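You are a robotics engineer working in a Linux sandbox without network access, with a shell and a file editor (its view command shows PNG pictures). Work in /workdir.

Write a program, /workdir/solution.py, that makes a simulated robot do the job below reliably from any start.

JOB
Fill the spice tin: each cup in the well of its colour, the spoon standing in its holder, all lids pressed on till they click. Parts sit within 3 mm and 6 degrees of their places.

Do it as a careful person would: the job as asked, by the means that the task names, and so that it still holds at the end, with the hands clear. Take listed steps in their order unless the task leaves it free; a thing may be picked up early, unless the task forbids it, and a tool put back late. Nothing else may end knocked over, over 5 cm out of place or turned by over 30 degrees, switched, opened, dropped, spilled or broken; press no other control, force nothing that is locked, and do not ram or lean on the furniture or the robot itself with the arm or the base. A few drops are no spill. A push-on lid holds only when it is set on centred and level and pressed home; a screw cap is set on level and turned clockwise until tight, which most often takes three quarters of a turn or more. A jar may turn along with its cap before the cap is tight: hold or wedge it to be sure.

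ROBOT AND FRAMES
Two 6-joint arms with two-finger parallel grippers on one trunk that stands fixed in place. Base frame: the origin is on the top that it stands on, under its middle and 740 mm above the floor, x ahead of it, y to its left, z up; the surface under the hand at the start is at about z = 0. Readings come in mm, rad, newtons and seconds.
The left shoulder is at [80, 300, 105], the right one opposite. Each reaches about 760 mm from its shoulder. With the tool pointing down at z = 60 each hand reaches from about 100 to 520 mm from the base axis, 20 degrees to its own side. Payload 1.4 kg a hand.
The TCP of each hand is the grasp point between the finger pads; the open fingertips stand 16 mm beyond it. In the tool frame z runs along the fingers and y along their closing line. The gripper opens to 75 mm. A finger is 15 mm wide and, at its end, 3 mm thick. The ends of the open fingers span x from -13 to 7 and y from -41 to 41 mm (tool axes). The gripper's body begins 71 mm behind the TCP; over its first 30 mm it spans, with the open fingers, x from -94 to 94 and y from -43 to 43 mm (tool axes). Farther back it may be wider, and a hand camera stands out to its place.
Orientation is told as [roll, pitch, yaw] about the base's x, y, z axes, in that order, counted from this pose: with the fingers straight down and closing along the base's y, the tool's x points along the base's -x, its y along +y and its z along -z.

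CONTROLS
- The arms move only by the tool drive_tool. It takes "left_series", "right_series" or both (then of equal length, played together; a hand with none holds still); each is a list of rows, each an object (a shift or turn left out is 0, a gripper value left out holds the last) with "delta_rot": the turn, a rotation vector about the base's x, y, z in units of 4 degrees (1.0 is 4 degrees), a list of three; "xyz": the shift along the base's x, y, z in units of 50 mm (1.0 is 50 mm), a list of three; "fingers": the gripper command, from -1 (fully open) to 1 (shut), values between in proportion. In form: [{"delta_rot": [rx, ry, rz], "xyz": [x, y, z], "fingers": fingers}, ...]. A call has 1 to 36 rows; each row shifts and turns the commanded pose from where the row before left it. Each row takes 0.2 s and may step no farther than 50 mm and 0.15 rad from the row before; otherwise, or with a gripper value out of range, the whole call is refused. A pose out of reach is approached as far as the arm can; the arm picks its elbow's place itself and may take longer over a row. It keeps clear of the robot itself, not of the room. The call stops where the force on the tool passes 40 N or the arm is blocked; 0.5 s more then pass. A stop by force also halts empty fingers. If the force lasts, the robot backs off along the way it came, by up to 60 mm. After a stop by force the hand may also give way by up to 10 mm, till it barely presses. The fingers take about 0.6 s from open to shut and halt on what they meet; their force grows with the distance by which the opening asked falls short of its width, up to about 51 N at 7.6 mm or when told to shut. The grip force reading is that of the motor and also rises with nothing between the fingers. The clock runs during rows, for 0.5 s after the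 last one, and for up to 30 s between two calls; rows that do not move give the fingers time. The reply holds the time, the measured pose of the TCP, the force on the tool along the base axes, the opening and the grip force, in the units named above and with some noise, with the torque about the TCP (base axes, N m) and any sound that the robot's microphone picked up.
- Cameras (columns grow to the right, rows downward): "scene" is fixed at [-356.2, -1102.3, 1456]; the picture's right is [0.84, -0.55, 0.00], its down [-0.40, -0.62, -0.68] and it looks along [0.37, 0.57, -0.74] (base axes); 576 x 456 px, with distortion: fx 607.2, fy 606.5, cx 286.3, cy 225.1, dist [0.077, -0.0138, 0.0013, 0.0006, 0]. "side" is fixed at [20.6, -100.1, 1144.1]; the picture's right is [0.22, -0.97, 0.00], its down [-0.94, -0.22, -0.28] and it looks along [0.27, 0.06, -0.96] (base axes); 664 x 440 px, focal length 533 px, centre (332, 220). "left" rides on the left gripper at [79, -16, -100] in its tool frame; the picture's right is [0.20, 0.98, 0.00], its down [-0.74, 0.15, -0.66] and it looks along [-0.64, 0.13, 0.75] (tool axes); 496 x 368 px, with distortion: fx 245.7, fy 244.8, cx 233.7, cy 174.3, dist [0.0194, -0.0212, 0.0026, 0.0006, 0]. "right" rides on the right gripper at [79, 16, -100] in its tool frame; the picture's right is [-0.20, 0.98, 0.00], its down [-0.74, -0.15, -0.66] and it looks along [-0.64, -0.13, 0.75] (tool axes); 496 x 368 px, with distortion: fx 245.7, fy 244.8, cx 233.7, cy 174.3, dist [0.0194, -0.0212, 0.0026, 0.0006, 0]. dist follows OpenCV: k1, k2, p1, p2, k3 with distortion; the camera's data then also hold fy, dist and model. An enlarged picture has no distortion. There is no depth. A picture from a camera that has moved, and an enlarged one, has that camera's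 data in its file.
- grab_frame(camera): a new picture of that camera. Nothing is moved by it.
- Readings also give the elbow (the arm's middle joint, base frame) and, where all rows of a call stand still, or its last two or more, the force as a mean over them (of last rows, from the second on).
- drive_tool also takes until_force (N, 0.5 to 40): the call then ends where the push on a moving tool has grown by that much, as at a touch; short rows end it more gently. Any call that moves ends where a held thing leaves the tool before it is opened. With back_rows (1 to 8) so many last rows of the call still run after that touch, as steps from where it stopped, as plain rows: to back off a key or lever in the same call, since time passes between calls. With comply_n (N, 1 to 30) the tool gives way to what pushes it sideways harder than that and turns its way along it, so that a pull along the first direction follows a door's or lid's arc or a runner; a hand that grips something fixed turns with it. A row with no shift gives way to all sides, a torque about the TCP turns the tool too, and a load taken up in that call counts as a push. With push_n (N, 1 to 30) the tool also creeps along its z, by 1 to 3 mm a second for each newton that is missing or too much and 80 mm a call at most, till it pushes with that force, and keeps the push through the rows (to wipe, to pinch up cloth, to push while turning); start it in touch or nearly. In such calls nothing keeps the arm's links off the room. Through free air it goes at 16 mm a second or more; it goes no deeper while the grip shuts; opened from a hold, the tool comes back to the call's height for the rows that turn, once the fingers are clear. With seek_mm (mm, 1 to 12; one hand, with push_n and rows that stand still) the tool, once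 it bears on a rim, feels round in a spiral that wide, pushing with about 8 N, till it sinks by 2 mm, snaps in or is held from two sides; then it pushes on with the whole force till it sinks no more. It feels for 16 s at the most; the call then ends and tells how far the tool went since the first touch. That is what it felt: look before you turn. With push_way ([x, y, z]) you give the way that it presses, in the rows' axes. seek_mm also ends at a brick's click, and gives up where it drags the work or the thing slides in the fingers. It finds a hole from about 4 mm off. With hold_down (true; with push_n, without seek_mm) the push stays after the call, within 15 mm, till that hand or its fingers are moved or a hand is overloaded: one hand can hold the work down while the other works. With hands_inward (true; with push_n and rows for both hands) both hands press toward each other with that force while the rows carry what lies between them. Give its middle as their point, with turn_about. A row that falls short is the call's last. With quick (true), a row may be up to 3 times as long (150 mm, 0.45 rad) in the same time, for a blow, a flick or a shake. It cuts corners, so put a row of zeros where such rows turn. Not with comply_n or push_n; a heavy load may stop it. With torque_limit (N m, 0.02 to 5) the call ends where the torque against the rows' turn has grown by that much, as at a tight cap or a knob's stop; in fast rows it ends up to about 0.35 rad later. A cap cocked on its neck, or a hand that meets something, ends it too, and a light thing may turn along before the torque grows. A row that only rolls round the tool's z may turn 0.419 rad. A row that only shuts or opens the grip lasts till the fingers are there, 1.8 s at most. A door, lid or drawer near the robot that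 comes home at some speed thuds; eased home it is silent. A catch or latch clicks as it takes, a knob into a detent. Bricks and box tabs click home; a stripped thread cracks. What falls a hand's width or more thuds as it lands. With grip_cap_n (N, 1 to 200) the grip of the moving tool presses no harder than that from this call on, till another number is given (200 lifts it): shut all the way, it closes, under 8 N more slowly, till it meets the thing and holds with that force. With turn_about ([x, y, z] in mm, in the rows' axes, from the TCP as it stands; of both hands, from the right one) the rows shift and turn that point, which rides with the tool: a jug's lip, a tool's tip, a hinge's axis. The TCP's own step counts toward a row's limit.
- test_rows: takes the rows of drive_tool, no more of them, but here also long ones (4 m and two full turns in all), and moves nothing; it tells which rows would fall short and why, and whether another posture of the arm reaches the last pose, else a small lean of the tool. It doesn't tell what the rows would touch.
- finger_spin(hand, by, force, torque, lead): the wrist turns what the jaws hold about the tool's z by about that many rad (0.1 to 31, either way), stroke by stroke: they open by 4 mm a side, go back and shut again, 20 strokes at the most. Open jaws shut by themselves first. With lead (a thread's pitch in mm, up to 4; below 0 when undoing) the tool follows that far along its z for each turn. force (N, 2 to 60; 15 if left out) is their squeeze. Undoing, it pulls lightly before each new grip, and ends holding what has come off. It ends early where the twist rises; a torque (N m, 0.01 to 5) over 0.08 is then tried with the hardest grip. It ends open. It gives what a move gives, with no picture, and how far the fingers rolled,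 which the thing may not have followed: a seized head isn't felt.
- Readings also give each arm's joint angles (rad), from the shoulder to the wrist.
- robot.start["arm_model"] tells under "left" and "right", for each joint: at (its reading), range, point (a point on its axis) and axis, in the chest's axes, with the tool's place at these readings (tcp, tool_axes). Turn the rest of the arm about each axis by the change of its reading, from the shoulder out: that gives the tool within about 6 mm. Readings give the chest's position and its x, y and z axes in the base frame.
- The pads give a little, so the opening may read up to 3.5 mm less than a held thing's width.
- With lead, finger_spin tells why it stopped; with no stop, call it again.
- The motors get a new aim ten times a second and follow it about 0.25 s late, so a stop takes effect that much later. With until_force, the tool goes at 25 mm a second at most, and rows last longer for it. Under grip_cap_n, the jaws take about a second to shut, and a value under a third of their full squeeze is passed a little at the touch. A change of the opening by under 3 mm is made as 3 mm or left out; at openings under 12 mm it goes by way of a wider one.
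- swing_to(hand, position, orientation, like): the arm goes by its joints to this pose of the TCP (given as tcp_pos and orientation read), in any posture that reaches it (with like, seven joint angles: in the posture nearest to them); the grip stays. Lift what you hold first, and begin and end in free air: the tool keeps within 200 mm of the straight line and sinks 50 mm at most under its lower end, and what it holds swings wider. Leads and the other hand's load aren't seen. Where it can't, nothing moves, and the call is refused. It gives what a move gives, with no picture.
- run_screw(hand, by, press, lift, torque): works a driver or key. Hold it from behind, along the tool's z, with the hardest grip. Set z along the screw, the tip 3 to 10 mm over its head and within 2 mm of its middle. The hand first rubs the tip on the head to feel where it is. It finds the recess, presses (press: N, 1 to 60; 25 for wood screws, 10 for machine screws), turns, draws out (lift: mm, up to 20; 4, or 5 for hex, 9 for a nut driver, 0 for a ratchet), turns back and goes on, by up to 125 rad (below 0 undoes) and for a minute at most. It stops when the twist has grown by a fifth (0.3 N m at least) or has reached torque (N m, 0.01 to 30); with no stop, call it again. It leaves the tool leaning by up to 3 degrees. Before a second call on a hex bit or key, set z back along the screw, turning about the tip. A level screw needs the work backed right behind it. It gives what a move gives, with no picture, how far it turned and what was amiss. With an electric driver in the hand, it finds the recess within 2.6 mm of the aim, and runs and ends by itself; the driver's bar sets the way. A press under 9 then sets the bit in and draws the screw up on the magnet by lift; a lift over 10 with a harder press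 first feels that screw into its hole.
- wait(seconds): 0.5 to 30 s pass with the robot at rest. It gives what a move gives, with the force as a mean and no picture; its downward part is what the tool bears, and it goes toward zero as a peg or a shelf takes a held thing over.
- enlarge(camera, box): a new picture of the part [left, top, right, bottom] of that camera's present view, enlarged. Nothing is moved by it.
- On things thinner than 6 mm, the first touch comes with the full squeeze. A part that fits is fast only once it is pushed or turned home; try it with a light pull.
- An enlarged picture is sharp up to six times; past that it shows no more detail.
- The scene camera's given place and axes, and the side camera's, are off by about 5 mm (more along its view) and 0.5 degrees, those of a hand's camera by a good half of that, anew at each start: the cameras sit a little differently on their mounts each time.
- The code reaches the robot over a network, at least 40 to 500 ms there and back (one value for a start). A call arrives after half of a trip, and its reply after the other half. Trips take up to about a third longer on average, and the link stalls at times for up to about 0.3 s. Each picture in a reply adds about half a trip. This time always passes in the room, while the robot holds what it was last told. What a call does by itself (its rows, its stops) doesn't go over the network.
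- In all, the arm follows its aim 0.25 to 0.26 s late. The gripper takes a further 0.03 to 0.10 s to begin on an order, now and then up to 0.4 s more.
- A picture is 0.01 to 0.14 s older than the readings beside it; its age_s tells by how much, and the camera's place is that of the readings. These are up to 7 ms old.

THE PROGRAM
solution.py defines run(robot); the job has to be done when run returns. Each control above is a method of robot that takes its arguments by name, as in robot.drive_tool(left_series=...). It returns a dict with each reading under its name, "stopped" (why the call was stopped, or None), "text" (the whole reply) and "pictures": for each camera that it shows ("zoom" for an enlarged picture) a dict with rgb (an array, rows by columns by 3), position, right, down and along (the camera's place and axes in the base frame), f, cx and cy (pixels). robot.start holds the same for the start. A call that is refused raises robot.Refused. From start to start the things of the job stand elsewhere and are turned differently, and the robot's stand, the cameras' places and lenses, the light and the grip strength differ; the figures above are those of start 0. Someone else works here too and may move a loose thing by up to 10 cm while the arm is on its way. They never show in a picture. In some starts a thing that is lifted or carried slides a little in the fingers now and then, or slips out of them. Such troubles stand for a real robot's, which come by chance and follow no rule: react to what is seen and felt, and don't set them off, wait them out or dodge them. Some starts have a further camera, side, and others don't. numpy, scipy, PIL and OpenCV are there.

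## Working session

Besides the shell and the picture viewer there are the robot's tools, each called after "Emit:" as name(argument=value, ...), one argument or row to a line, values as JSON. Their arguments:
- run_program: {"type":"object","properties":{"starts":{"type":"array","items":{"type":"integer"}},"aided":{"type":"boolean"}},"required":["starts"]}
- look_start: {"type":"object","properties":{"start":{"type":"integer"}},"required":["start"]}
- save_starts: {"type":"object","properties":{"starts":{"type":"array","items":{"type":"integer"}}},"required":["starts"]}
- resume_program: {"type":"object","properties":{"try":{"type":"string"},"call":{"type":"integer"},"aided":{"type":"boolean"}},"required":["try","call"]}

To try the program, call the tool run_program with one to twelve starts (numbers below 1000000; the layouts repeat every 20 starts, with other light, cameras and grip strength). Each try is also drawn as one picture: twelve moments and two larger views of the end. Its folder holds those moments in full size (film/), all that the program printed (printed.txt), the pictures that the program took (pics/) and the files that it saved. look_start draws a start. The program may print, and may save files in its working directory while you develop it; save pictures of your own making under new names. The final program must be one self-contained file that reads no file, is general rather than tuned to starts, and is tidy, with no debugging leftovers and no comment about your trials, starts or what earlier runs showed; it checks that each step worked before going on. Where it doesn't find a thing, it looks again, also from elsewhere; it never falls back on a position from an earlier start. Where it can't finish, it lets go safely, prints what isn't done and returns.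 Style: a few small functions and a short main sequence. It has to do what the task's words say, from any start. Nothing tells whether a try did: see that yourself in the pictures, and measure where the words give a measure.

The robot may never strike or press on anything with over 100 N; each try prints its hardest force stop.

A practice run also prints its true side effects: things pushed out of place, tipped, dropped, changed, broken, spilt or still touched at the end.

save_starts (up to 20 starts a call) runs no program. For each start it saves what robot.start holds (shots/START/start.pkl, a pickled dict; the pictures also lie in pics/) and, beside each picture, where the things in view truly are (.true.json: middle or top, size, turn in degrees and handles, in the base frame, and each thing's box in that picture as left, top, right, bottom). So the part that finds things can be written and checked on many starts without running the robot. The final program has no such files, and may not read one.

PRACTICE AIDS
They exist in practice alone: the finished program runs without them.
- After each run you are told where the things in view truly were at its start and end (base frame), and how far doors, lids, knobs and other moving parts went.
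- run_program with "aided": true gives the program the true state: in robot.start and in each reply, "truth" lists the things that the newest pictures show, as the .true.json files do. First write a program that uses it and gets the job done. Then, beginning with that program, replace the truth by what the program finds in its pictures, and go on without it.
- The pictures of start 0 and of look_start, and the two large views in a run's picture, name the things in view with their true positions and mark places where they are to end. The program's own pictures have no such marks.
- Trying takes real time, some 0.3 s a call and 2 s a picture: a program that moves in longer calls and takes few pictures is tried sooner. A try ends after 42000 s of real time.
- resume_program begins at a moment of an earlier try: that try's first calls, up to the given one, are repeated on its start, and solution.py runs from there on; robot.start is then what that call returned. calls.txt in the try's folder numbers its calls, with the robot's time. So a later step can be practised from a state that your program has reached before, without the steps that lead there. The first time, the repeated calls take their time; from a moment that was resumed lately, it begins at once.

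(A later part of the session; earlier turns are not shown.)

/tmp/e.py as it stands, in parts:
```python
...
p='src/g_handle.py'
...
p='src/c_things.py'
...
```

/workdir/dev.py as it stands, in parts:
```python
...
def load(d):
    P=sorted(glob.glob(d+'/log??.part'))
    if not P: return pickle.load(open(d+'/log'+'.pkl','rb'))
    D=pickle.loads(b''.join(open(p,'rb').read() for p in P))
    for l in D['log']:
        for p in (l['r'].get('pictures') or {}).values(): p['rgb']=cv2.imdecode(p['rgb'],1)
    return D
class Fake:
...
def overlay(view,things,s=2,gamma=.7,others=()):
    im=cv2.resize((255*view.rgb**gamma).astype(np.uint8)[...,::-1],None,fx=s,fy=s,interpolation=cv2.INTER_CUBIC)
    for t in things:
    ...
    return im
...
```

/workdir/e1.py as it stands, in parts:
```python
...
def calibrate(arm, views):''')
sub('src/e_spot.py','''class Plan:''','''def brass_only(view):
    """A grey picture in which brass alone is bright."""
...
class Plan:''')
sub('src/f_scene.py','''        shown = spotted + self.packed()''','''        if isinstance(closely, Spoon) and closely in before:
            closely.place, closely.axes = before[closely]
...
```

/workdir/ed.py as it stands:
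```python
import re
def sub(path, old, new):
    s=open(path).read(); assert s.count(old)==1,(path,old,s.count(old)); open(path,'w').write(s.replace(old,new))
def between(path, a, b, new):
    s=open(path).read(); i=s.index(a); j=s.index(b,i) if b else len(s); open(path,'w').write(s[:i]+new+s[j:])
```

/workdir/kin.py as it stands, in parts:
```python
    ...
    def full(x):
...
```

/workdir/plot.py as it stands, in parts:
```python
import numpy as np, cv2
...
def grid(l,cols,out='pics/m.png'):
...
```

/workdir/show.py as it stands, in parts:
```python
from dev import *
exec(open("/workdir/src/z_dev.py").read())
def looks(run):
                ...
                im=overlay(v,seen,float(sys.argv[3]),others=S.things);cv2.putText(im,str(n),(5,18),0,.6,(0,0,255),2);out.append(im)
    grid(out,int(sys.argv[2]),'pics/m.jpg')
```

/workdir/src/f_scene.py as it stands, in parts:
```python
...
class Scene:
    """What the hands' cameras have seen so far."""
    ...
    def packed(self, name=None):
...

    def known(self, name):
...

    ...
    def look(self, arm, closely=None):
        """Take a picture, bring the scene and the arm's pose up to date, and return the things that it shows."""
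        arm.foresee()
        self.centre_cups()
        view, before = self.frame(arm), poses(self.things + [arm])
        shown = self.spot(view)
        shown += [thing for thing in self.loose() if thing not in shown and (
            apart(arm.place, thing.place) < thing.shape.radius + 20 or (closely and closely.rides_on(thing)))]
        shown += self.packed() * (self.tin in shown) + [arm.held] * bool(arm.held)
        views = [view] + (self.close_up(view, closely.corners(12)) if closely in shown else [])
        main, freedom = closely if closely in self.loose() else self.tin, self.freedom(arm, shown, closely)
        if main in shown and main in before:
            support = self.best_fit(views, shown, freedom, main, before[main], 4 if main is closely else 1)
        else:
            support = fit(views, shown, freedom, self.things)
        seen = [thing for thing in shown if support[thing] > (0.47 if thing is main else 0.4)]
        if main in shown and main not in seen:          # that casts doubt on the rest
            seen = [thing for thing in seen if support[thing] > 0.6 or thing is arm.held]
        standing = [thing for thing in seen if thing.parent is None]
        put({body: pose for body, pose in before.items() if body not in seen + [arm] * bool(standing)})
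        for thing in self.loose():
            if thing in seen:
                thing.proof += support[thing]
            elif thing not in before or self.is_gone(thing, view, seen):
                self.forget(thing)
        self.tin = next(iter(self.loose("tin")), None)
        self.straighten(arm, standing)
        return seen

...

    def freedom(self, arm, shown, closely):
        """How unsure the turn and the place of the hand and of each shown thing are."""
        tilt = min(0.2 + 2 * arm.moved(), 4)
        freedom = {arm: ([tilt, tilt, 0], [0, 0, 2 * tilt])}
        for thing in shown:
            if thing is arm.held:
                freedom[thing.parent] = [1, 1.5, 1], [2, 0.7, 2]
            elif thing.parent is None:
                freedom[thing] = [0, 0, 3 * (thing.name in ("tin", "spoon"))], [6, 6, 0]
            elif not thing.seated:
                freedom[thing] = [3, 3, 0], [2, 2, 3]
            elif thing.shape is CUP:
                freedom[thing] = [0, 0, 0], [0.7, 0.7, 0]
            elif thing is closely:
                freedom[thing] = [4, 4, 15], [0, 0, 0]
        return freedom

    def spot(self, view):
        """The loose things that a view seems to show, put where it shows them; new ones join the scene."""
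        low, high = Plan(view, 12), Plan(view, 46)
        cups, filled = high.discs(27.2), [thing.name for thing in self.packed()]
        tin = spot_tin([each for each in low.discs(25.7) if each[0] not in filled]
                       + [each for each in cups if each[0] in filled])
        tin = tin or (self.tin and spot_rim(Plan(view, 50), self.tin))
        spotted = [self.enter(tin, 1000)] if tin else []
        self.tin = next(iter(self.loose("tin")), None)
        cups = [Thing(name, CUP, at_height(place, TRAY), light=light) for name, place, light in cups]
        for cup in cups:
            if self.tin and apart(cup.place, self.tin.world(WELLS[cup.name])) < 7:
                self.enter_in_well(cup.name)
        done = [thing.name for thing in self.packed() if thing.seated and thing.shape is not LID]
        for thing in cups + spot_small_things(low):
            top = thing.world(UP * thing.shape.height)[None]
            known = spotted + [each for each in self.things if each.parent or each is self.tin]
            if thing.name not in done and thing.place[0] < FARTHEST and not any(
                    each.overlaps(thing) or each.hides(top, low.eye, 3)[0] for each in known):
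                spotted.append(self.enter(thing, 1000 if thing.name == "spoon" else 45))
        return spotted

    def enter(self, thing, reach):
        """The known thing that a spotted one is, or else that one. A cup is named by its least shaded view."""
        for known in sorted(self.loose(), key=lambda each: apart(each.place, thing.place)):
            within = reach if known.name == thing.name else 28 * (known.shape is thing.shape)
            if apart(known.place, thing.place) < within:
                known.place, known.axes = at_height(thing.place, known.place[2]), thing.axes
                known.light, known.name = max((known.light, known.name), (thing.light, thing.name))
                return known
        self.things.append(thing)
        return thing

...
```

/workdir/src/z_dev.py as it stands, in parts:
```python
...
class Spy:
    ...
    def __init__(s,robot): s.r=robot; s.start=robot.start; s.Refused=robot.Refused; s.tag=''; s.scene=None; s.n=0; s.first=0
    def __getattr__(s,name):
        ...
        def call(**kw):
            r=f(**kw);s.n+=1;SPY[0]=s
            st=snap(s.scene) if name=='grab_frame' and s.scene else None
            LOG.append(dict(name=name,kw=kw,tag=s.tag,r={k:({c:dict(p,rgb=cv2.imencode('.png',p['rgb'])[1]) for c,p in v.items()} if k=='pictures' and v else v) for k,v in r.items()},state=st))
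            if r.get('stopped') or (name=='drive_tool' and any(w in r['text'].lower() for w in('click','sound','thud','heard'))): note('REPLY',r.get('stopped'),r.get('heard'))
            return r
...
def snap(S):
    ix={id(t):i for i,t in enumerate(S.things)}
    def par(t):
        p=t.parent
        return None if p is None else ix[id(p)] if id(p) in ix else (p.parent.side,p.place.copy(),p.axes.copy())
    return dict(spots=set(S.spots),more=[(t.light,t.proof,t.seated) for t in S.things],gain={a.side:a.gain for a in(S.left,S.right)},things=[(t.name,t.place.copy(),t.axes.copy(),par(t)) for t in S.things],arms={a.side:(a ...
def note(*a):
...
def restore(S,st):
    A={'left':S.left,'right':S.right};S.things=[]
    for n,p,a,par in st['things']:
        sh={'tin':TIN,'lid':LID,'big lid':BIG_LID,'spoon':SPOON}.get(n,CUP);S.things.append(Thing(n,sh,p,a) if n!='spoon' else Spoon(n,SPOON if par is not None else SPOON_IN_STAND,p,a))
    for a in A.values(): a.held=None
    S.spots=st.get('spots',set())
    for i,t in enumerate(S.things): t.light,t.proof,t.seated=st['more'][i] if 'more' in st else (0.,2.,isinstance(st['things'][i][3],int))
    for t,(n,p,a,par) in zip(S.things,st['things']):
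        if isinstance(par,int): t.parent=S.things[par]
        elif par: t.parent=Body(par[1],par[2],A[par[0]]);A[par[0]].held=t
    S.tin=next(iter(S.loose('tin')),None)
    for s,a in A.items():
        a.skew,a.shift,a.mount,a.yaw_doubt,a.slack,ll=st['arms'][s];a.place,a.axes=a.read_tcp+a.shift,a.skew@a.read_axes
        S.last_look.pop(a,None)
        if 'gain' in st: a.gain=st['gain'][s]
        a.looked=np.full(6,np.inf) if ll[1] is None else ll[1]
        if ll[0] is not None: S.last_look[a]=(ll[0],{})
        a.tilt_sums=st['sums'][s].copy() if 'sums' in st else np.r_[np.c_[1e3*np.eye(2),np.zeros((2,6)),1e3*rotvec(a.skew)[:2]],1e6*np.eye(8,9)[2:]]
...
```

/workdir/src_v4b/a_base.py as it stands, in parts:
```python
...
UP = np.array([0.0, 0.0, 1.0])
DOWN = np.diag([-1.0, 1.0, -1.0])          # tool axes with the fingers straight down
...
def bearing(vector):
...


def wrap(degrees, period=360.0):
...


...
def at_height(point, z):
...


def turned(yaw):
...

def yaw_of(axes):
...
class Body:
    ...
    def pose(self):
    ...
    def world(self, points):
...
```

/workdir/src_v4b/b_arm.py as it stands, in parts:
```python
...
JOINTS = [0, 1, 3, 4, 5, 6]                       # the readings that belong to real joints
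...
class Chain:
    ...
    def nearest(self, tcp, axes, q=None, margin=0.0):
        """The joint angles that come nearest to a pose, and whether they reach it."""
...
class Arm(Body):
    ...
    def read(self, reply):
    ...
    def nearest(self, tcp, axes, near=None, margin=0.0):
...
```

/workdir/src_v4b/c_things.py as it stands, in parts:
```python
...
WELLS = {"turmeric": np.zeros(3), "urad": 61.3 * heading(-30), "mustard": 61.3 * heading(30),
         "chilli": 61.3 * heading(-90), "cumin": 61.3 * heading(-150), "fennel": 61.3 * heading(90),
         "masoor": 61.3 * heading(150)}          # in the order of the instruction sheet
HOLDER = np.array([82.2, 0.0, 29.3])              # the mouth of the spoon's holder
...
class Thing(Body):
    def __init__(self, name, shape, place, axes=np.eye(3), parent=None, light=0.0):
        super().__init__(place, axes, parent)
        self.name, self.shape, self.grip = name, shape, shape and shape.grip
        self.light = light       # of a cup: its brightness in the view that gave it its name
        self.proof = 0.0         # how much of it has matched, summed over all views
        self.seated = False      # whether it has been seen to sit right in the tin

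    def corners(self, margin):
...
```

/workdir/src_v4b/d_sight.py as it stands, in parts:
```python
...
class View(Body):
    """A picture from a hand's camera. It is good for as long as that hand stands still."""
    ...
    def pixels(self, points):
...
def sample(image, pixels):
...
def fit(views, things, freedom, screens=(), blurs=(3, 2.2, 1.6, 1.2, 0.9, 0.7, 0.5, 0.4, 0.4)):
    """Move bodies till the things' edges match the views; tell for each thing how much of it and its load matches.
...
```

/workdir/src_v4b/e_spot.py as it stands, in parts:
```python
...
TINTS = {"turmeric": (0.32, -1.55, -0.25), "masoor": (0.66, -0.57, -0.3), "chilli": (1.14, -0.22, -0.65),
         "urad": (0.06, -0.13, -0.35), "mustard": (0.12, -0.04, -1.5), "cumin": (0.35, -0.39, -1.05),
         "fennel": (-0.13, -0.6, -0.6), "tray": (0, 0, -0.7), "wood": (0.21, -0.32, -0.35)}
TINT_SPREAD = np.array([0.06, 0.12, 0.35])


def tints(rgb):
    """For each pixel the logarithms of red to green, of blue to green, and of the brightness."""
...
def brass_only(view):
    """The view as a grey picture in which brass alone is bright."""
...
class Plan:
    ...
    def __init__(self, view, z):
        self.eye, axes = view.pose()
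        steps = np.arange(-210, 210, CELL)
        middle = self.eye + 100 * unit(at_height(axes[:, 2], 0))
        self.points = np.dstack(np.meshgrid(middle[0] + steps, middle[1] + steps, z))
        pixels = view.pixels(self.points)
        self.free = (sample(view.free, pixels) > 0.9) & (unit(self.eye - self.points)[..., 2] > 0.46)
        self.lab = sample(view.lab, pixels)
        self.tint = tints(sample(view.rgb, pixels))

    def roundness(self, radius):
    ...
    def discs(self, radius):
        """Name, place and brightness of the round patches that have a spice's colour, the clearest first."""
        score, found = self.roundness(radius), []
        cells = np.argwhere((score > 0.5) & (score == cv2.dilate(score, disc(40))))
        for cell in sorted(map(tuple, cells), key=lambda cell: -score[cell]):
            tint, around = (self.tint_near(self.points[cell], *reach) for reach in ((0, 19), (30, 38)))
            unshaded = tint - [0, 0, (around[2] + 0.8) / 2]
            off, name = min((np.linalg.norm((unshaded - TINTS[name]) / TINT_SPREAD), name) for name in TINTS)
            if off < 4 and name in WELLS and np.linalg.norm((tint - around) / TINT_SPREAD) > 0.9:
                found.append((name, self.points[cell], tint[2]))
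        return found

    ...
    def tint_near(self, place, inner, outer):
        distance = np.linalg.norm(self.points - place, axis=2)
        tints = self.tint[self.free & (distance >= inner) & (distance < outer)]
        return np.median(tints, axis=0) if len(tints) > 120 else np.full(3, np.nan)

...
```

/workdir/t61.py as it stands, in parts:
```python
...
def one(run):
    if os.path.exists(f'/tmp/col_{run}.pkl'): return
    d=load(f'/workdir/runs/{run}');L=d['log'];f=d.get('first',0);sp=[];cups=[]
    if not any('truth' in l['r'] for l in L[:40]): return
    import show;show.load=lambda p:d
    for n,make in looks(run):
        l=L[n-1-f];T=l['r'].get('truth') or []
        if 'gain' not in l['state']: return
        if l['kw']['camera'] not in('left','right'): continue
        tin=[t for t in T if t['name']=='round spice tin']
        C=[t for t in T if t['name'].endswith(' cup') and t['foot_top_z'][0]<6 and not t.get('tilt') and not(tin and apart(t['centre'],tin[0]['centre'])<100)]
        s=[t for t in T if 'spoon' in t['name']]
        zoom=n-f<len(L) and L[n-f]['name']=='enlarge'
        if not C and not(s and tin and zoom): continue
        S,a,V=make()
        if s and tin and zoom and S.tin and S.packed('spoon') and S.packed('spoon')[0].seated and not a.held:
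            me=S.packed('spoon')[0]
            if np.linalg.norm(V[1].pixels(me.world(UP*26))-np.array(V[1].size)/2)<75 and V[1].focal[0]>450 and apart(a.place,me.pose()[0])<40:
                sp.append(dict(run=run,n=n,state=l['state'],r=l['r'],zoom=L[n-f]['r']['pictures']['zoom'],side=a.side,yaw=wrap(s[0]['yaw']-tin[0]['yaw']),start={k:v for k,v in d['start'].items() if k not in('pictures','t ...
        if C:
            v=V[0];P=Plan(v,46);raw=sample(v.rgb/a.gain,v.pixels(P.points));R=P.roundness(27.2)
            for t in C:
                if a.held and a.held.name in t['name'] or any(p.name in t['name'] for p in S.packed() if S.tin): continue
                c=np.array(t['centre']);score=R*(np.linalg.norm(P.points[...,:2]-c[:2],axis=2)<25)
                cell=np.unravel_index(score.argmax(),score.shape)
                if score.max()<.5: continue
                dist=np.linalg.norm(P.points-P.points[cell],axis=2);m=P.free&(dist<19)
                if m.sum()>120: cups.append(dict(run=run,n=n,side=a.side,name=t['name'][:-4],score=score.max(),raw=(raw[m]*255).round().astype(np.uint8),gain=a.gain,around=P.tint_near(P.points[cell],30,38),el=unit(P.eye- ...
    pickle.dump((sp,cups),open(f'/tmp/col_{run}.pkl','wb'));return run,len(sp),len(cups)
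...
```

```bash
cd /workdir && mkdir -p col && cp /tmp/col_*.pkl col/ && cat > t62.py <<'E'
from dev import *
C=[c for f in sorted(glob.glob('col/col_*.pkl')) for c in pickle.load(open(f,'rb'))[1] if np.isfinite(c['around']).all()]
N=list(TINTS);TT=np.array([TINTS[k] for k in N])
def offs(c,boost,mode):
    raw=np.minimum(c['raw']*boost,255);g=c['gain']/boost;rgb=np.minimum(raw*g/255,1)[None].astype(np.float32)
    t=np.median(tints(rgb)[0],0);shade=(c['around'][2]+.8)/2
    exp=TT+[0,0,shade]
    if mode:
        logs=np.c_[exp[:,0],0*exp[:,0],exp[:,1]];best=np.full(len(N),99.)
        for more in (0,.15,.3,.45,.6)[:mode]:
            col=np.exp(logs-logs.max(1,keepdims=True)+exp[:,2:]+more)-.02
            e=tints(np.minimum(col,np.minimum(g,1))[None])[0]
            best=np.minimum(best,np.hypot(np.linalg.norm((t-e)/TINT_SPREAD,axis=1),more/.35))
        return best,t
    return np.linalg.norm((t-exp)/TINT_SPREAD,axis=1),t
if __name__=='__main__':
    print(len(C),'gains',np.percentile([c['gain'][0] for c in C],[0,2,10,50,90,100]))
    for k in WELLS:
        X=np.array([offs(c,1.,0)[1]-[0,0,(c['around'][2]+.8)/2] for c in C if c['name']==k and np.median(c['raw'].max(1))<240]);print(k,len(X),np.median(X,0),np.percentile(X,2,axis=0),np.percentile(X,98,axis=0),TINTS[k])
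    for boost in (1.,1.5):
      for mode in (0,1,5):
        conf=collections.Counter();seq=collections.defaultdict(list)
        for c in C:
            o,t=offs(c,boost,mode);k=N[o.argmin()] if o.min()<4 else 'none'
            if k!=c['name']: conf[c['name'][:3]+'>'+k[:3]]+=1
            if k in WELLS: seq[c['run'],c['name']].append((c['n'],k,t[2],o))
        bad=np.zeros(4,int)
        for (run,name),L in seq.items():
            w=np.zeros(4,bool)
            for i in range(len(L)):
                if i+1<len(L) and L[i+1][0]<60: continue
                H=L[:i+1];v=collections.Counter();v2=collections.Counter();v3=collections.Counter()
                for n,k,li,o in H: v[k]+=1;v2[k]+=np.exp(li);v3[k]+=np.exp(li)*(4-o.min())
                w|=np.array([max(H,key=lambda h:h[2])[1],max(v,key=v.get),max(v2,key=v2.get),max(v3,key=v3.get)])!=name
            bad+=w
        print(boost,mode,dict(conf.most_common(9)),'seqs',len(seq),'bad',bad)
E
python t62.py
```

```text
10906 gains [0.62 0.7  0.89 1.   1.13 1.43]
turmeric 918 [ 0.33 -1.62 -0.26] [ 0.28 -1.8  -0.8 ] [ 0.38 -1.48 -0.07] (0.32, -1.55, -0.25)
urad 1342 [ 0.06 -0.12 -0.39] [ 0.03 -0.17 -0.88] [ 0.1  -0.08 -0.21] (0.06, -0.13, -0.35)
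mustard 1193 [ 0.12 -0.03 -1.6 ] [ 0.07 -0.08 -1.98] [ 0.2   0.02 -1.29] (0.12, -0.04, -1.5)
chilli 1861 [ 1.15 -0.21 -0.67] [ 1.07 -0.28 -1.13] [ 1.23 -0.16 -0.46] (1.14, -0.22, -0.65)
cumin 2145 [ 0.34 -0.4  -1.06] [ 0.26 -0.48 -1.56] [ 0.38 -0.23 -0.89] (0.35, -0.39, -1.05)
fennel 1368 [-0.15 -0.65 -0.72] [-0.18 -0.82 -1.29] [-0.11 -0.44 -0.5 ] (-0.13, -0.6, -0.6)
masoor 1985 [ 0.67 -0.55 -0.37] [ 0.57 -0.82 -0.8 ] [ 0.77 -0.34 -0.12] (0.66, -0.57, -0.3)
1.0 0 {'cum>woo': 46, 'mas>cum': 18, 'ura>tra': 12, 'ura>mus': 5, 'chi>non': 3, 'ura>woo': 3, 'tur>non': 2, 'mus>cum': 1, 'cum>mas': 1} seqs 593 bad [2 0 0 0]
1.0 1 {'cum>woo': 44, 'mas>cum': 13, 'ura>tra': 11, 'ura>mus': 5, 'chi>non': 3, 'ura>woo': 3, 'tur>non': 2, 'mus>cum': 1, 'cum>mas': 1} seqs 593 bad [2 0 0 0]
1.0 5 {'cum>woo': 43, 'ura>mus': 15, 'ura>tra': 11, 'mas>cum': 10, 'chi>non': 3, 'ura>woo': 3, 'tur>non': 2, 'mus>cum': 1, 'cum>mas': 1} seqs 593 bad [3 0 0 0]
1.5 0 {'mas>cum': 317, 'ura>tra': 248, 'tur>non': 143, 'cum>woo': 46, 'mas>woo': 35, 'chi>non': 8, 'ura>mus': 5, 'mas>ura': 3, 'mas>fen': 3} seqs 592 bad [27 24 25 20]
1.5 1 {'mas>cum': 128, 'ura>tra': 128, 'tur>non': 106, 'mas>non': 78, 'ura>woo': 40, 'cum>woo': 20, 'ura>mus': 6, 'fen>woo': 4, 'chi>non': 3} seqs 593 bad [18 14 14  9]
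1.5 5 {'tur>non': 106, 'mas>chi': 74, 'ura>woo': 64, 'ura>tra': 58, 'mas>cum': 58, 'mas>non': 50, 'ura>mus': 40, 'cum>woo': 17, 'fen>mas': 10} seqs 593 bad [7 2 2 1]
```

```bash
cd /workdir && cat > t63.py <<'E'
from t62 import *
def offs2(c,boost,k):
    raw=np.minimum(c['raw']*boost,255);g=c['gain']/boost
    rgb=np.minimum(raw*g/255,1);rgb=rgb*np.where(rgb>.97*np.minimum(g,1),k,1)
    t=np.median(tints(rgb[None].astype(np.float32))[0],0)
    return np.linalg.norm((t-TT-[0,0,(c['around'][2]+.8)/2])/TINT_SPREAD,axis=1),t
for c in C:
    o,t=offs2(c,1.,1.2)
    if N[o.argmin()] in WELLS and N[o.argmin()]!=c['name'] and o.min()<4: print(c['run'],c['n'],c['name'],N[o.argmin()],t,np.median(c['raw'],0),'%.1f %.2f'%(o.min(),c['score']))
for target in (None,.62,.52):
  for kk in (1,1.12,1.2,1.3):
    conf=collections.Counter();seq=collections.defaultdict(list)
    for c in C:
        o,t=offs2(c,max(c['gain'][0]/target,1.) if target else 1.,kk);k=N[o.argmin()] if o.min()<4 else 'none'
        if k!=c['name']: conf[c['name'][:3]+'>'+k[:3]]+=1
        if k in WELLS: seq[c['run'],c['name']].append((c['n'],k,t[2],o))
    bad=np.zeros(4,int)
    for (run,name),L in seq.items():
        w=np.zeros(4,bool)
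        for i in range(len(L)):
            if i+1<len(L) and L[i+1][0]<60: continue
            H=L[:i+1];v=collections.Counter();v2=collections.Counter();v3=collections.Counter()
            for n,k,li,o in H: v[k]+=1;v2[k]+=np.exp(li);v3[k]+=np.exp(li)*(4-o.min())
            w|=np.array([max(H,key=lambda h:h[2])[1],max(v,key=v.get),max(v2,key=v2.get),max(v3,key=v3.get)])!=name
        bad+=w
    print(target,kk,dict(conf.most_common(7)),'bad',bad)
E
python t63.py
```

```text
029_start29 300 urad mustard [ 0.08 -0.13 -0.81] [110.  96.  80.] 1.7 0.59
029_start39 290 masoor cumin [ 0.52 -0.25 -0.47] [144.   85.   64.5] 3.5 0.56
035_start59 238 masoor cumin [ 0.53 -0.25 -0.62] [145.   79.5  59. ] 3.5 0.76
035_start59 294 masoor cumin [ 0.47 -0.21 -0.43] [175. 104.  82.] 3.1 0.54
035_start59 395 masoor cumin [ 0.49 -0.23 -0.52] [161.  92.  71.] 3.2 0.62
036_start61 32 mustard cumin [ 0.31 -0.15 -1.01] [88. 64. 54.] 2.2 0.75
036_start61 32 cumin masoor [ 0.52 -0.46 -0.74] [117.  66.  40.] 2.9 0.62
036_start61 830 masoor cumin [ 0.48 -0.23 -0.57] [166.   95.5  71.5] 2.8 0.52
036_start61 848 masoor cumin [ 0.51 -0.26 -0.54] [171.  95.  70.] 3.1 0.87
039_start119 259 masoor cumin [ 0.48 -0.22 -0.59] [153.  91.  70.] 3.0 0.90
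039_start119 315 masoor cumin [ 0.5  -0.24 -0.63] [146.  85.  63.] 3.1 0.80
039_start119 402 masoor cumin [ 0.5  -0.24 -0.59] [153.  90.  68.] 3.1 0.88
040_start125 333 chilli cumin [ 0.38 -0.12 -1.09] [95. 53. 46.] 2.3 0.50
041_start131 196 urad mustard [ 0.11 -0.17 -0.87] [114.  99.  82.] 1.9 0.87
041_start137 177 urad mustard [ 0.08 -0.16 -1.03] [80. 72. 57.] 1.9 0.57
041_start139 237 masoor cumin [ 0.53 -0.24 -0.62] [132.  75.  57.] 3.4 0.91
044_start154 212 urad mustard [ 0.09 -0.16 -1.06] [88. 77. 65.] 1.7 0.66
044_start154 216 urad mustard [ 0.09 -0.16 -0.97] [97. 85. 70.] 1.8 0.70
None 1 {'cum>woo': 46, 'mas>cum': 18, 'ura>tra': 12, 'ura>mus': 5, 'chi>non': 3, 'ura>woo': 3, 'tur>non': 2} bad [2 0 0 0]
None 1.12 {'cum>woo': 46, 'mas>cum': 10, 'ura>tra': 6, 'ura>mus': 5, 'ura>woo': 5, 'chi>non': 3, 'mus>cum': 1} bad [2 0 0 0]
None 1.2 {'cum>woo': 46, 'mas>cum': 10, 'ura>tra': 6, 'ura>mus': 5, 'ura>woo': 5, 'chi>non': 3, 'mus>cum': 1} bad [2 0 0 0]
None 1.3 {'cum>woo': 46, 'mas>cum': 10, 'ura>woo': 7, 'ura>tra': 6, 'ura>mus': 5, 'chi>non': 3, 'tur>non': 2} bad [2 0 0 0]
0.62 1 {'ura>tra': 581, 'mas>cum': 511, 'tur>non': 356, 'cum>woo': 46, 'mas>woo': 45, 'ura>mus': 5, 'chi>non': 3} bad [54 52 53 46]
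0.62 1.12 {'ura>tra': 337, 'tur>non': 224, 'mas>cum': 201, 'cum>woo': 46, 'ura>mus': 6, 'ura>woo': 4, 'chi>non': 3} bad [33 17 18 11]
0.62 1.2 {'ura>tra': 275, 'tur>non': 223, 'mas>cum': 62, 'cum>woo': 46, 'ura>mus': 6, 'ura>woo': 5, 'chi>non': 3} bad [17  4  4  1]
0.62 1.3 {'tur>non': 225, 'ura>tra': 210, 'cum>woo': 46, 'ura>woo': 7, 'ura>mus': 6, 'mas>cum': 6, 'chi>non': 5} bad [3 0 0 0]
0.52 1 {'ura>tra': 966, 'mas>cum': 747, 'tur>non': 523, 'mas>woo': 347, 'fen>ura': 46, 'cum>woo': 46, 'chi>non': 13} bad [68 75 76 70]
0.52 1.12 {'ura>tra': 829, 'mas>cum': 639, 'tur>non': 475, 'mas>woo': 132, 'cum>woo': 46, 'fen>ura': 9, 'chi>non': 6} bad [52 62 62 59]
0.52 1.2 {'ura>tra': 773, 'mas>cum': 492, 'tur>non': 473, 'cum>woo': 46, 'mas>woo': 33, 'ura>mus': 5, 'fen>woo': 5} bad [43 51 51 43]
0.52 1.3 {'ura>tra': 706, 'tur>non': 479, 'mas>cum': 248, 'cum>woo': 46, 'chi>non': 8, 'ura>mus': 5, 'fen>woo': 4} bad [31 23 24 18]
```

```bash
cd /workdir && python - <<'E'
s=open('t63.py').read()
a=s.index('def offs2');b=s.index('for target')
s=s[:a]+'''def offs2(c,boost,k):
    raw=np.minimum(c['raw']*boost,255);g=c['gain']/boost
    rgb=np.minimum(raw*g/255,1)
    if k==0:
        col=np.median(rgb,0);B=1+np.array(list(itertools.product((0.05,.2,.35,.5),repeat=3)))*(col>.97*np.minimum(g,1))
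        t=tints((col*B)[None])[0]
        return np.linalg.norm((t[:,None]-TT-[0,0,(c['around'][2]+.8)/2])/TINT_SPREAD,axis=2).min(0),t[0]
    rgb=rgb*np.where(rgb>.97*np.minimum(g,1),k,1)
    t=np.median(tints(rgb[None].astype(np.float32))[0],0)
    return np.linalg.norm((t-TT-[0,0,(c['around'][2]+.8)/2])/TINT_SPREAD,axis=1),t
'''+s[b:].replace('(1,1.12,1.2,1.3)','(0,(1.3,1.1,1),(1.35,1.1,1),(1.4,1.15,1))')
open('t64.py','w').write(s)
E
python t64.py
```

```text
None 0 {'cum>woo': 47, 'mas>cum': 10, 'ura>tra': 7, 'chi>non': 6, 'ura>mus': 5, 'ura>woo': 3, 'mus>cum': 1} bad [2 0 0 0]
None (1.3, 1.1, 1) {'cum>woo': 46, 'mas>cum': 10, 'ura>woo': 7, 'ura>tra': 6, 'ura>mus': 5, 'chi>non': 3, 'tur>non': 2} bad [2 0 0 0]
None (1.35, 1.1, 1) {'cum>woo': 46, 'mas>cum': 10, 'ura>woo': 7, 'ura>tra': 6, 'ura>mus': 5, 'tur>non': 4, 'chi>non': 3} bad [2 0 0 0]
None (1.4, 1.15, 1) {'cum>woo': 46, 'tur>non': 14, 'mas>cum': 10, 'ura>woo': 7, 'ura>tra': 6, 'ura>mus': 5, 'chi>non': 3} bad [2 0 0 0]
0.62 0 {'ura>tra': 187, 'ura>woo': 99, 'cum>woo': 47, 'mas>cum': 22, 'chi>non': 6, 'ura>mus': 5, 'mus>cum': 1} bad [4 0 0 0]
0.62 (1.3, 1.1, 1) {'ura>woo': 262, 'cum>woo': 46, 'ura>mus': 6, 'mas>cum': 6, 'chi>non': 5, 'mas>non': 4, 'ura>tra': 3} bad [3 0 0 0]
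0.62 (1.35, 1.1, 1) {'ura>woo': 722, 'cum>woo': 46, 'tur>non': 27, 'mas>non': 21, 'chi>non': 19, 'ura>mus': 6, 'ura>tra': 3} bad [3 0 0 0]
0.62 (1.4, 1.15, 1) {'ura>woo': 707, 'mas>non': 121, 'chi>non': 60, 'tur>non': 59, 'cum>woo': 46, 'ura>mus': 6, 'ura>tra': 3} bad [3 0 0 0]
0.52 0 {'ura>tra': 563, 'ura>woo': 136, 'mas>woo': 130, 'mas>cum': 87, 'cum>woo': 47, 'chi>non': 6, 'ura>mus': 5} bad [9 5 5 4]
0.52 (1.3, 1.1, 1) {'ura>woo': 267, 'mas>cum': 248, 'fen>woo': 101, 'cum>woo': 46, 'tur>non': 9, 'chi>non': 8, 'ura>mus': 6} bad [30 22 23 17]
0.52 (1.35, 1.1, 1) {'ura>woo': 815, 'mas>cum': 169, 'fen>woo': 102, 'cum>woo': 46, 'chi>non': 34, 'tur>non': 13, 'mas>non': 10} bad [26 13 14  8]
0.52 (1.4, 1.15, 1) {'ura>woo': 847, 'chi>non': 179, 'fen>woo': 102, 'mas>cum': 90, 'cum>woo': 46, 'mas>non': 41, 'tur>non': 31} bad [19  4  5  4]
```

```bash
cd /workdir && cp -r src src_v5 && python - <<'E'
from ed import sub
sub('src/c_things.py','parent=None, light=0.0):\n        super().__init__(place, axes, parent)\n        self.name','parent=None, vote=1.0):\n        super().__init__(place, axes, parent)\n        self.name')
sub('src/c_things.py','''        self.light = light       # of a cup: its brightness in the view that gave it its name
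        self.proof = 0.0         # how much of it has matched, summed over all views
        self.seated = False      # whether it has been seen to sit right in the tin
''','''        self.votes = collections.Counter({name: vote})      # how clearly the views speak for each name
        self.proof = 0.0                                    # how much of it has matched, summed over all views
        self.seated = False                                 # whether it has been seen to sit right in the tin
''')
sub('src/e_spot.py','''TINT_SPREAD = np.array([0.06, 0.12, 0.35])
''','''TINT_SPREAD = np.array([0.06, 0.12, 0.35])
CLIPPED = np.array([1.3, 1.12, 1.0])       # how much brighter a spice's red, green and blue are when they read full
''')
sub('src/e_spot.py','''        self.lab = sample(view.lab, pixels)
        self.tint = tints(sample(view.rgb, pixels))
''','''        self.lab, rgb = sample(view.lab, pixels), sample(view.rgb, pixels)
        self.tint = tints(rgb)
        self.unclipped = tints(np.where(rgb > 0.97 * np.minimum(view.parent.gain, 1), rgb * CLIPPED, rgb))
''')
sub('src/e_spot.py','"""Name, place and brightness of the round patches that have a spice\'s colour, the clearest first."""','"""Name, place and vote of the round patches that have a spice\'s colour. A shaded one has less of a vote."""')
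sub('src/e_spot.py','found.append((name, self.points[cell], tint[2]))','found.append((name, self.points[cell], (4 - off) * np.exp(tint[2])))')
sub('src/e_spot.py','''        tints = self.tint[self.free & (distance >= inner) & (distance < outer)]
        return np.median(tints, axis=0) if len(tints) > 120''','''        near = self.unclipped[self.free & (distance >= inner) & (distance < outer)]
        return np.median(near, axis=0) if len(near) > 120''')
sub('src/f_scene.py','light=light) for name, place, light in cups]','vote=vote) for name, place, vote in cups]')
sub('src/f_scene.py','or else that one. A cup is named by its least shaded view."""','or else that one."""')
sub('src/f_scene.py','''                known.light, known.name = max((known.light, known.name), (thing.light, thing.name))
''','''                known.votes += thing.votes
                known.name = max(known.votes, key=known.votes.get)
''')
sub('src/z_dev.py','more=[(t.light,t.proof,t.seated)','more=[(dict(t.votes),t.proof,t.seated)')
sub('src/z_dev.py',"""    for i,t in enumerate(S.things): t.light,t.proof,t.seated=st['more'][i] if 'more' in st else (0.,2.,isinstance(st['things'][i][3],int))
""","""    for i,t in enumerate(S.things):
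        v,t.proof,t.seated=st['more'][i] if 'more' in st else (0.,2.,isinstance(st['things'][i][3],int))
        t.votes=collections.Counter(v if isinstance(v,dict) else {t.name:5})
""")
E
grep -n "light" src/[a-y]*.py
cat > t65.py <<'E'
from show import *
SP=[c for f in sorted(glob.glob('col/col_0[45]*.pkl')) for c in pickle.load(open(f,'rb'))[0]]
def make(c):
    S=Scene(Fake(c['start']))
    for a in(S.left,S.right): a.read(c['r'])
    restore(S,c['state']);a=getattr(S,c['side']);V=[View(a,c['r']['pictures'][a.side]),View(a,c['zoom'])]
    S.frame=lambda a:V[0];S.close_up=lambda v,p:V[1:]
    return S,a,V,S.packed('spoon')[0]
if __name__=='__main__':
    out=[]
    for c in SP:
        S,a,V,sp=make(c);b=wrap(yaw_of(sp.axes));S.look(a,sp);e=wrap(yaw_of(sp.axes))
        u=V[1].pixels(sp.world(UP*40)).astype(int);h=int(16*V[1].focal[0]/np.linalg.norm(V[1].pose()[0]-sp.world(UP*40)))
        im=cv2.resize(cv2.getRectSubPix((255*V[1].rgb[...,::-1]**.8).astype(np.uint8),(2*h,2*h),tuple(map(float,u))),(140,140))
        view=wrap(bearing(sp.pose()[0]-V[1].pose()[0])-yaw_of(S.tin.axes))
        cv2.putText(im,'%d t%d e%d'%(len(out),c['yaw'],e),(2,11),0,.4,(0,0,255),1);cv2.putText(im,'v%d'%(view-c['yaw']),(2,135),0,.4,(0,0,255),1);out.append(im)
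    grid(out,11,'pics/m.jpg')
E
python t65.py && echo ok
```

```text
src/e_spot.py:137:    found, light = [], plan.tint[..., 2]
src/e_spot.py:138:    for place, width, area, tint, around in plan.blobs(cv2.morphologyEx(light, cv2.MORPH_BLACKHAT, disc(42)) > 0.6):
src/h_job.py:245:    """Pinch lightly, turn about the pinch point, and let go."""Traceback (most recent call last):
  File "/workdir/t65.py", line 12, in <module>
    S,a,V,sp=make(c);b=wrap(yaw_of(sp.axes));S.look(a,sp);e=wrap(yaw_of(sp.axes))
             ~~~~^^^
  File "/workdir/t65.py", line 5, in make
    for a in(S.left,S.right): a.read(c['r'])
                              ~~~~~~^^^^^^^^
  File "/workdir/src/b_arm.py", line 69, in read
    self.read_tcp = np.array(reply[self.side + "_tcp_pos"])
                             ~~~~~^^^^^^^^^^^^^^^^^^^^^^^^
KeyError: 'left_tcp_pos'
```

```bash
cd /workdir && python - <<'E'
s=open('t61.py').read()
s=s.replace("r=l['r'],zoom","r={**[x['r'] for x in L[:n-f] if 'left_tcp_pos' in x['r']][-1],**l['r']},zoom")
open('t61.py','w').write(s)
E
rm /tmp/col_048* /tmp/col_049* /tmp/col_054*; python t61.py >/dev/null && cp /tmp/col_*.pkl col/ && python t65.py && echo ok
```

```text
ok
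```

View /workdir/pics/m.jpg

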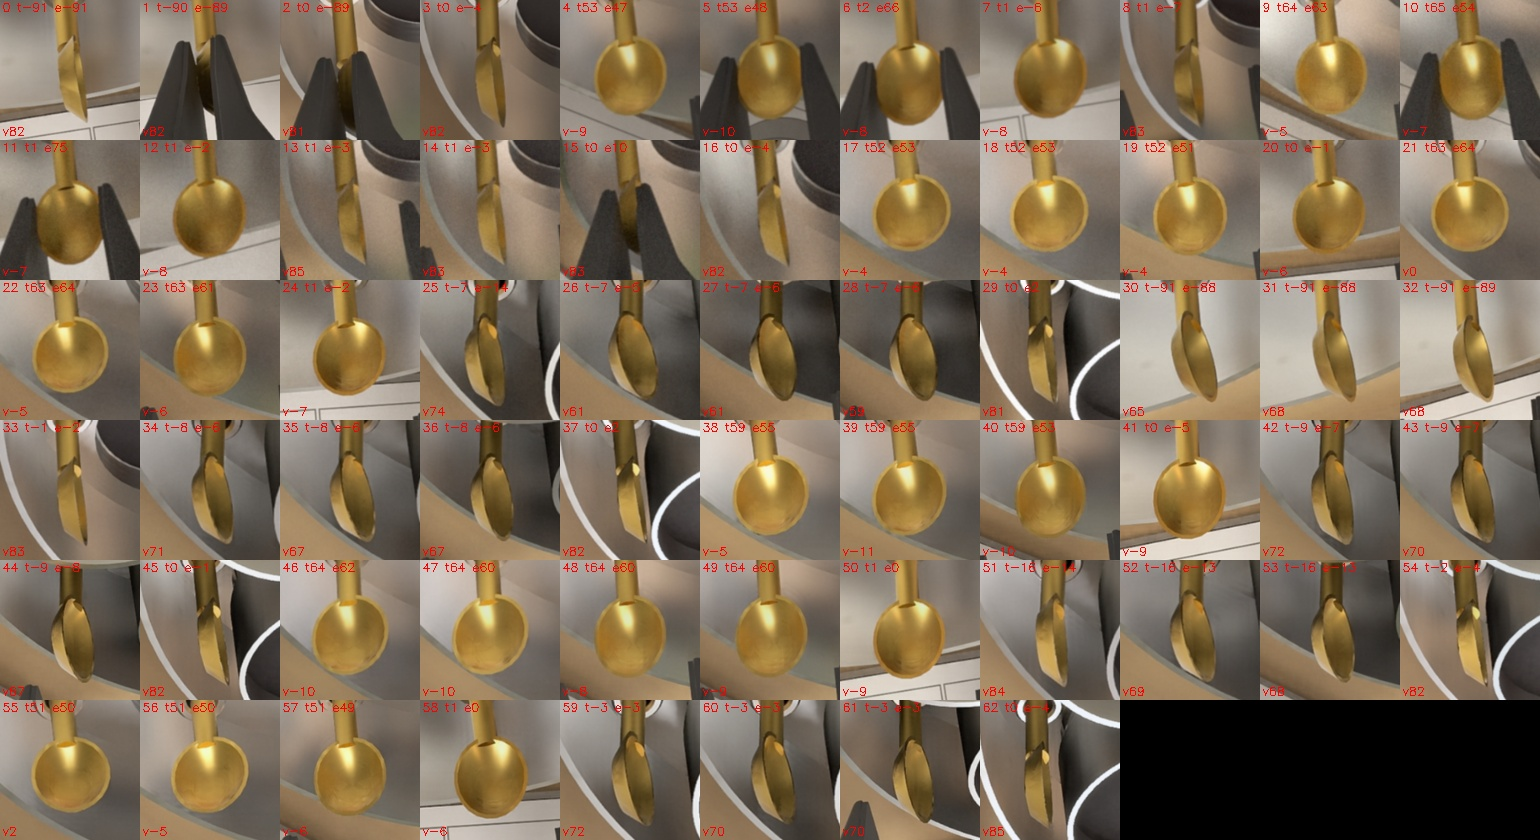

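```bash
cd /workdir && cat > t66.py <<'E'
from t65 import *
def pic(n):
    f=glob.glob(f'runs/053_start414/pics/{n}_*.png')[0];j=json.load(open(f[:-3]+'json'));j['rgb']=cv2.imread(f)[...,::-1].copy();j['position']=np.array(j['position']);return j
def fake(c,n,yaw):
    c=dict(c,run='053s414',n=n,yaw=yaw,zoom=pic(n));r=dict(c['r']);p0,p=r['pictures']['right'],pic(n-1)
    A=lambda p:np.array([p[k] for k in('right','down','along')]).T
    R=Rotation.from_matrix(A(p)@A(p0).T);r['right_tcp_pos']=p['position']+R.apply(np.array(r['right_tcp_pos'])-p0['position'])
    r['right_orientation']=(R*Rotation.from_euler('xyz',r['right_orientation'])).as_euler('xyz');r['pictures']={'right':p}
    S=Scene(Fake(c['start']));q=S.right.chain.nearest(r['right_tcp_pos'],Rotation.from_euler('xyz',r['right_orientation']).as_matrix()@DOWN)[0]
    j=np.zeros(7);j[JOINTS]=q;r['right_joint angles']=j;c['r']=r;return c
SP=[c for i,c in enumerate(SP) if i not in(1,2,5,6,10,11,15)]+[fake(SP[51],539,-3),fake(SP[51],543,-3),fake(SP[51],546,-3),fake(SP[51],553,-91)]
if __name__=='__main__':
  res=collections.defaultdict(list)
  for i,c in enumerate(SP):
    S,a,V,sp=make(c)
    if c['run']=='053s414': S.look(a,S.tin)
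    S.look(a,sp);e=wrap(yaw_of(sp.axes));B=brass_only(V[1]);line=''
    for name,views in(('plain',[V[1]]),('brass',[B]),('both',[V[1],B])):
        R=[]
        for y in range(0,360,30):
            sp.axes=turned(y+11);s=fit(views,[sp],{sp:([4,4,15],[1,1,1]) if sys.argv[1:] else ([4,4,15],[0,0,0])},S.things)[sp];sp.place=at_height(HOLDER,12) if sys.argv[1:] else sp.place;R.append((s,wrap(yaw_of(sp.axes)-c['yaw'])))
        good=max([r for r in R if abs(r[1])<20],default=(0,99));near=max([r for r in R if 20<=abs(r[1])<=120],default=(0,99));far=max([r for r in R if abs(r[1])>120],default=(0,99));res[name].append((good[0],good[1],near[0],far[0]))
        line+=' | %.2f@%d %.2f@%d %.2f'%(*good,*near,far[0])
    if c['run']=='053s414': print(c['n'],'look gives',round(e),line)
  for k,v in res.items():
    v=np.array(v);print(k,'good',np.percentile(v[:,0],[0,10,50]),'err',np.percentile(np.abs(v[:,1]),[50,90,100]),'margin near',np.percentile(v[:,0]-v[:,2],[0,5,20,50]),'far',np.percentile(v[:,0]-v[:,3],[0,5,20,50]))
E
python t66.py; python t66.py free
```

```text
Traceback (most recent call last):
  File "/workdir/t66.py", line 11, in <module>
    SP=[c for i,c in enumerate(SP) if i not in(1,2,5,6,10,11,15)]+[fake(SP[51],539,-3),fake(SP[51],543,-3),fake(SP[51],546,-3),fake(SP[51],553,-91)]
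                                                                   ~~~~^^^^^^^^^^^^^^^
  File "/workdir/t66.py", line 5, in fake
    c=dict(c,run='053s414',n=n,yaw=yaw,zoom=pic(n));r=dict(c['r']);p0,p=r['pictures']['right'],pic(n-1)
                                                                                               ~~~^^^^^
  File "/workdir/t66.py", line 3, in pic
    f=glob.glob(f'runs/053_start414/pics/{n}_*.png')[0];j=json.load(open(f[:-3]+'json'));j['rgb']=cv2.imread(f)[...,::-1].copy();j['position']=np.array(j['position']);return j
      ~~~~~~~~~~~~~~~~~~~~~~~~~~~~~~~~~~~~~~~~~~~~~~^^^
IndexError: list index out of range
Traceback (most recent call last):
  File "/workdir/t66.py", line 11, in <module>
    SP=[c for i,c in enumerate(SP) if i not in(1,2,5,6,10,11,15)]+[fake(SP[51],539,-3),fake(SP[51],543,-3),fake(SP[51],546,-3),fake(SP[51],553,-91)]
                                                                   ~~~~^^^^^^^^^^^^^^^
  File "/workdir/t66.py", line 5, in fake
    c=dict(c,run='053s414',n=n,yaw=yaw,zoom=pic(n));r=dict(c['r']);p0,p=r['pictures']['right'],pic(n-1)
                                                                                               ~~~^^^^^
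  File "/workdir/t66.py", line 3, in pic
    f=glob.glob(f'runs/053_start414/pics/{n}_*.png')[0];j=json.load(open(f[:-3]+'json'));j['rgb']=cv2.imread(f)[...,::-1].copy();j['position']=np.array(j['position']);return j
      ~~~~~~~~~~~~~~~~~~~~~~~~~~~~~~~~~~~~~~~~~~~~~~^^^
IndexError: list index out of range
```

```bash
cd /workdir && ls runs/053_start414/pics | grep -E '^5[345].*png' | tr '\n' ' '; cat runs/053_start414/pics/542*.json
```

```text
530_zoom.png 533_right.png 534_zoom.png 536_right.png 537_right.png 539_zoom.png 541_right.png 542_right.png 543_zoom.png 545_right.png 546_zoom.png 552_right.png 553_zoom.png 555_right.png 556_zoom.png 558_right.png 559_zoom.png {"position": [368.5, -166.3, 183.1], "right": [-0.4815, 0.8735, 0.0708], "down": [0.4237, 0.1613, 0.8913], "along": [0.7672, 0.4592, -0.4478], "f": 245.7, "cx": 233.7, "cy": 174.3, "fy": 244.8, "dist": [0.0194, -0.0212, 0.0026, 0.0006, 0], "model": "radial", "age_s": 0.107}
```

```bash
cd /workdir && sed -i 's/pic(n-1)/pic(n-1-(n==539))/' t66.py && python t66.py; python t66.py free
```

```text
539 look gives -2  | 0.79@-16 0.74@-32 0.77 | 0.67@-17 0.50@-54 0.53 | 0.74@1 0.57@24 0.65
543 look gives -1  | 0.86@4 0.76@22 0.86 | 0.83@4 0.44@-78 0.76 | 0.85@4 0.54@-63 0.80
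546 look gives 0  | 0.86@0 0.77@33 0.86 | 0.85@6 0.51@44 0.80 | 0.85@5 0.63@41 0.83
553 look gives 37  | 0.86@0 0.62@44 0.79 | 0.79@-9 0.45@38 0.63 | 0.79@-6 0.00@99 0.71
plain good [0.72 0.79 0.86] err [ 3.12 12.77 17.36] margin near [-0.02  0.05  0.08  0.12] far [-0.05  0.    0.01  0.02]
brass good [0.65 0.68 0.79] err [ 2.62  8.21 19.33] margin near [-0.01  0.04  0.17  0.32] far [0.03 0.04 0.05 0.1 ]
both good [0.68 0.75 0.81] err [ 2.18  7.91 17.16] margin near [0.01 0.09 0.16 0.22] far [0.01 0.02 0.03 0.07]
539 look gives -2  | 0.80@-17 0.75@-28 0.82 | 0.71@-17 0.47@-60 0.58 | 0.76@0 0.54@-65 0.70
543 look gives -1  | 0.87@3 0.68@70 0.86 | 0.84@2 0.45@-78 0.78 | 0.86@3 0.55@-68 0.81
546 look gives 0  | 0.87@3 0.78@26 0.86 | 0.85@3 0.50@50 0.82 | 0.86@4 0.63@44 0.84
553 look gives 37  | 0.87@1 0.69@43 0.79 | 0.80@-8 0.47@39 0.66 | 0.80@-5 0.00@99 0.70
plain good [0.74 0.79 0.86] err [ 3.3  11.98 17.73] margin near [-0.03  0.01  0.05  0.11] far [-0.04 -0.02  0.    0.02]
brass good [0.68 0.71 0.81] err [ 2.   14.97 17.9 ] margin near [0.05 0.08 0.13 0.29] far [0.02 0.03 0.04 0.07]
both good [0.75 0.77 0.82] err [ 1.77  7.08 16.18] margin near [0.05 0.08 0.15 0.2 ] far [0.01 0.02 0.02 0.04]
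```

```bash
cd /workdir && python - <<'E'
from ed import sub
sub('src/f_scene.py','''            support = fit(views, shown, freedom, self.things)
        seen =''','''            support = fit(views, shown, freedom, self.things)
        if isinstance(closely, Spoon) and closely.seated and closely in shown:
            support[closely] = self.fit_turn(views[-1], closely, yaw_of(before[closely][1]))
        seen =''')
sub('src/f_scene.py','''    def freedom(self, arm''','''    def fit_turn(self, view, spoon, yaw):
        """Fit the standing spoon from several turns, of which the known one has a head start; tell how it matches."""
        views, seat, results = [view, brass_only(view)], spoon.place, []
        for turn in range(-90, 91, 30):
            spoon.axes = turned(yaw + turn)
            support = fit(views, [spoon], {spoon: ([4, 4, 15], [1, 1, 1])}, self.things)
            results.append((support[spoon] - 0.04 * (turn != 0), spoon.axes))
            spoon.place = seat
        match, spoon.axes = max(results, key=lambda result: result[0])
        return match

    def freedom(self, arm''')
E
cat > t67.py <<'E'
from t66 import *
for d in (0,-25,40,85,-85):
    E=[]
    for c in SP:
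        S,a,V,sp=make(c)
        if c['run']=='053s414': S.look(a,S.tin)
        sp.axes=turned(c['yaw']+d);ok=sp in S.look(a,sp);E.append(wrap(yaw_of(sp.axes)-c['yaw']) if ok else 999)
    print(d,np.percentile(np.abs(E),[50,80,95]),[(i,round(e)) for i,e in enumerate(E) if abs(e)>9])
E
time python t67.py
```

```text
0 [ 1.92  6.11 16.44] [(18, -16), (27, -17), (35, -16), (52, -16), (53, -18), (56, -17)]
-25 [ 4.38  7.5  16.82] [(18, -16), (22, -9), (27, -17), (35, -16), (52, -17), (53, -19), (54, -19), (56, -17)]
40 [ 2.63  4.66 16.04] [(18, -15), (35, -16), (52, -17), (53, -19), (56, -17)]
85 [ 2.25  5.7  15.72] [(18, -16), (20, 172), (21, 173), (56, -17)]
-85 [ 2.05 13.29 17.53] [(1, -14), (4, -15), (8, -13), (18, -15), (20, 173), (22, -15), (27, -16), (35, -16), (36, -17), (52, -17), (53, -19), (54, 173), (56, -17)]
real	3m48.283s
user	3m48.186s
sys	0m1.155s
```

```bash
cd /workdir && cat > t68.py <<'E'
from t66 import *
out=[]
for i in (18,27,35,52,53,56,22,13):
    c=SP[i];S,a,V,sp=make(c)
    if c['run']=='053s414': S.look(a,S.tin)
    sp.axes=turned(c['yaw']);S.look(a,sp);B=brass_only(V[1]);seat=sp.place;line=''
    for free in (0,1):
      for y in (0,-30):
        sp.axes=turned(c['yaw']+y);s=fit([V[1],B],[sp],{sp:([4,4,15],[free]*3)},S.things)[sp];line+=' | %.2f@%d %s'%(s,wrap(yaw_of(sp.axes)-c['yaw']),(sp.place-seat).round(1) if free else '')
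        if free:
          for v in (V[1],):
            u=v.pixels(sp.world(UP*40))*3;h=int(3*16*v.focal[0]/np.linalg.norm(v.pose()[0]-sp.world(UP*40)))
            out.append(cv2.resize(cv2.getRectSubPix(overlay(v,[sp],3,others=S.things),(2*h,2*h),tuple(map(float,u))),(230,230),interpolation=cv2.INTER_AREA))
        sp.place=seat
    out.append(cv2.resize(cv2.getRectSubPix(((B.lab-45)*8).astype(np.uint8),(2*h//3,2*h//3),tuple(map(float,u/3))),(230,230)))
    print(i,line)
grid(out,6,'pics/m.jpg')
E
python t68.py
```

```text
18  | 0.75@-15  | 0.74@-16  | 0.75@-16 [ 0.5 -0.3 -0.1] | 0.74@-16 [ 0.5 -0.3 -0.2]
27  | 0.76@-16  | 0.76@-17  | 0.77@-16 [ 0.2 -0.2 -0.1] | 0.75@-17 [ 0.3 -0.2 -0.1]
35  | 0.68@-14  | 0.68@-15  | 0.75@-15 [ 1.4 -0.7 -0. ] | 0.74@-16 [ 1.4 -0.8 -0.1]
52  | 0.69@-15  | 0.70@-16  | 0.76@-16 [ 1.2 -0.5  0. ] | 0.76@-16 [ 1.2 -0.5 -0. ]
53  | 0.68@-16  | 0.68@-17  | 0.75@-18 [ 1.3 -0.5  0.1] | 0.75@-18 [ 1.2 -0.6 -0. ]
56  | 0.72@-16  | 0.73@-17  | 0.75@-16 [ 0.7 -0.4 -0. ] | 0.75@-17 [ 0.8 -0.4 -0.1]
22  | 0.78@-8  | 0.77@-10  | 0.79@-8 [ 0.7 -0.2 -0. ] | 0.78@-9 [ 0.7 -0.2 -0.1]
13  | 0.84@1  | 0.84@-1  | 0.85@0 [-0.5  0.5  0.1] | 0.85@-3 [-0.4  0.6  0. ]
```

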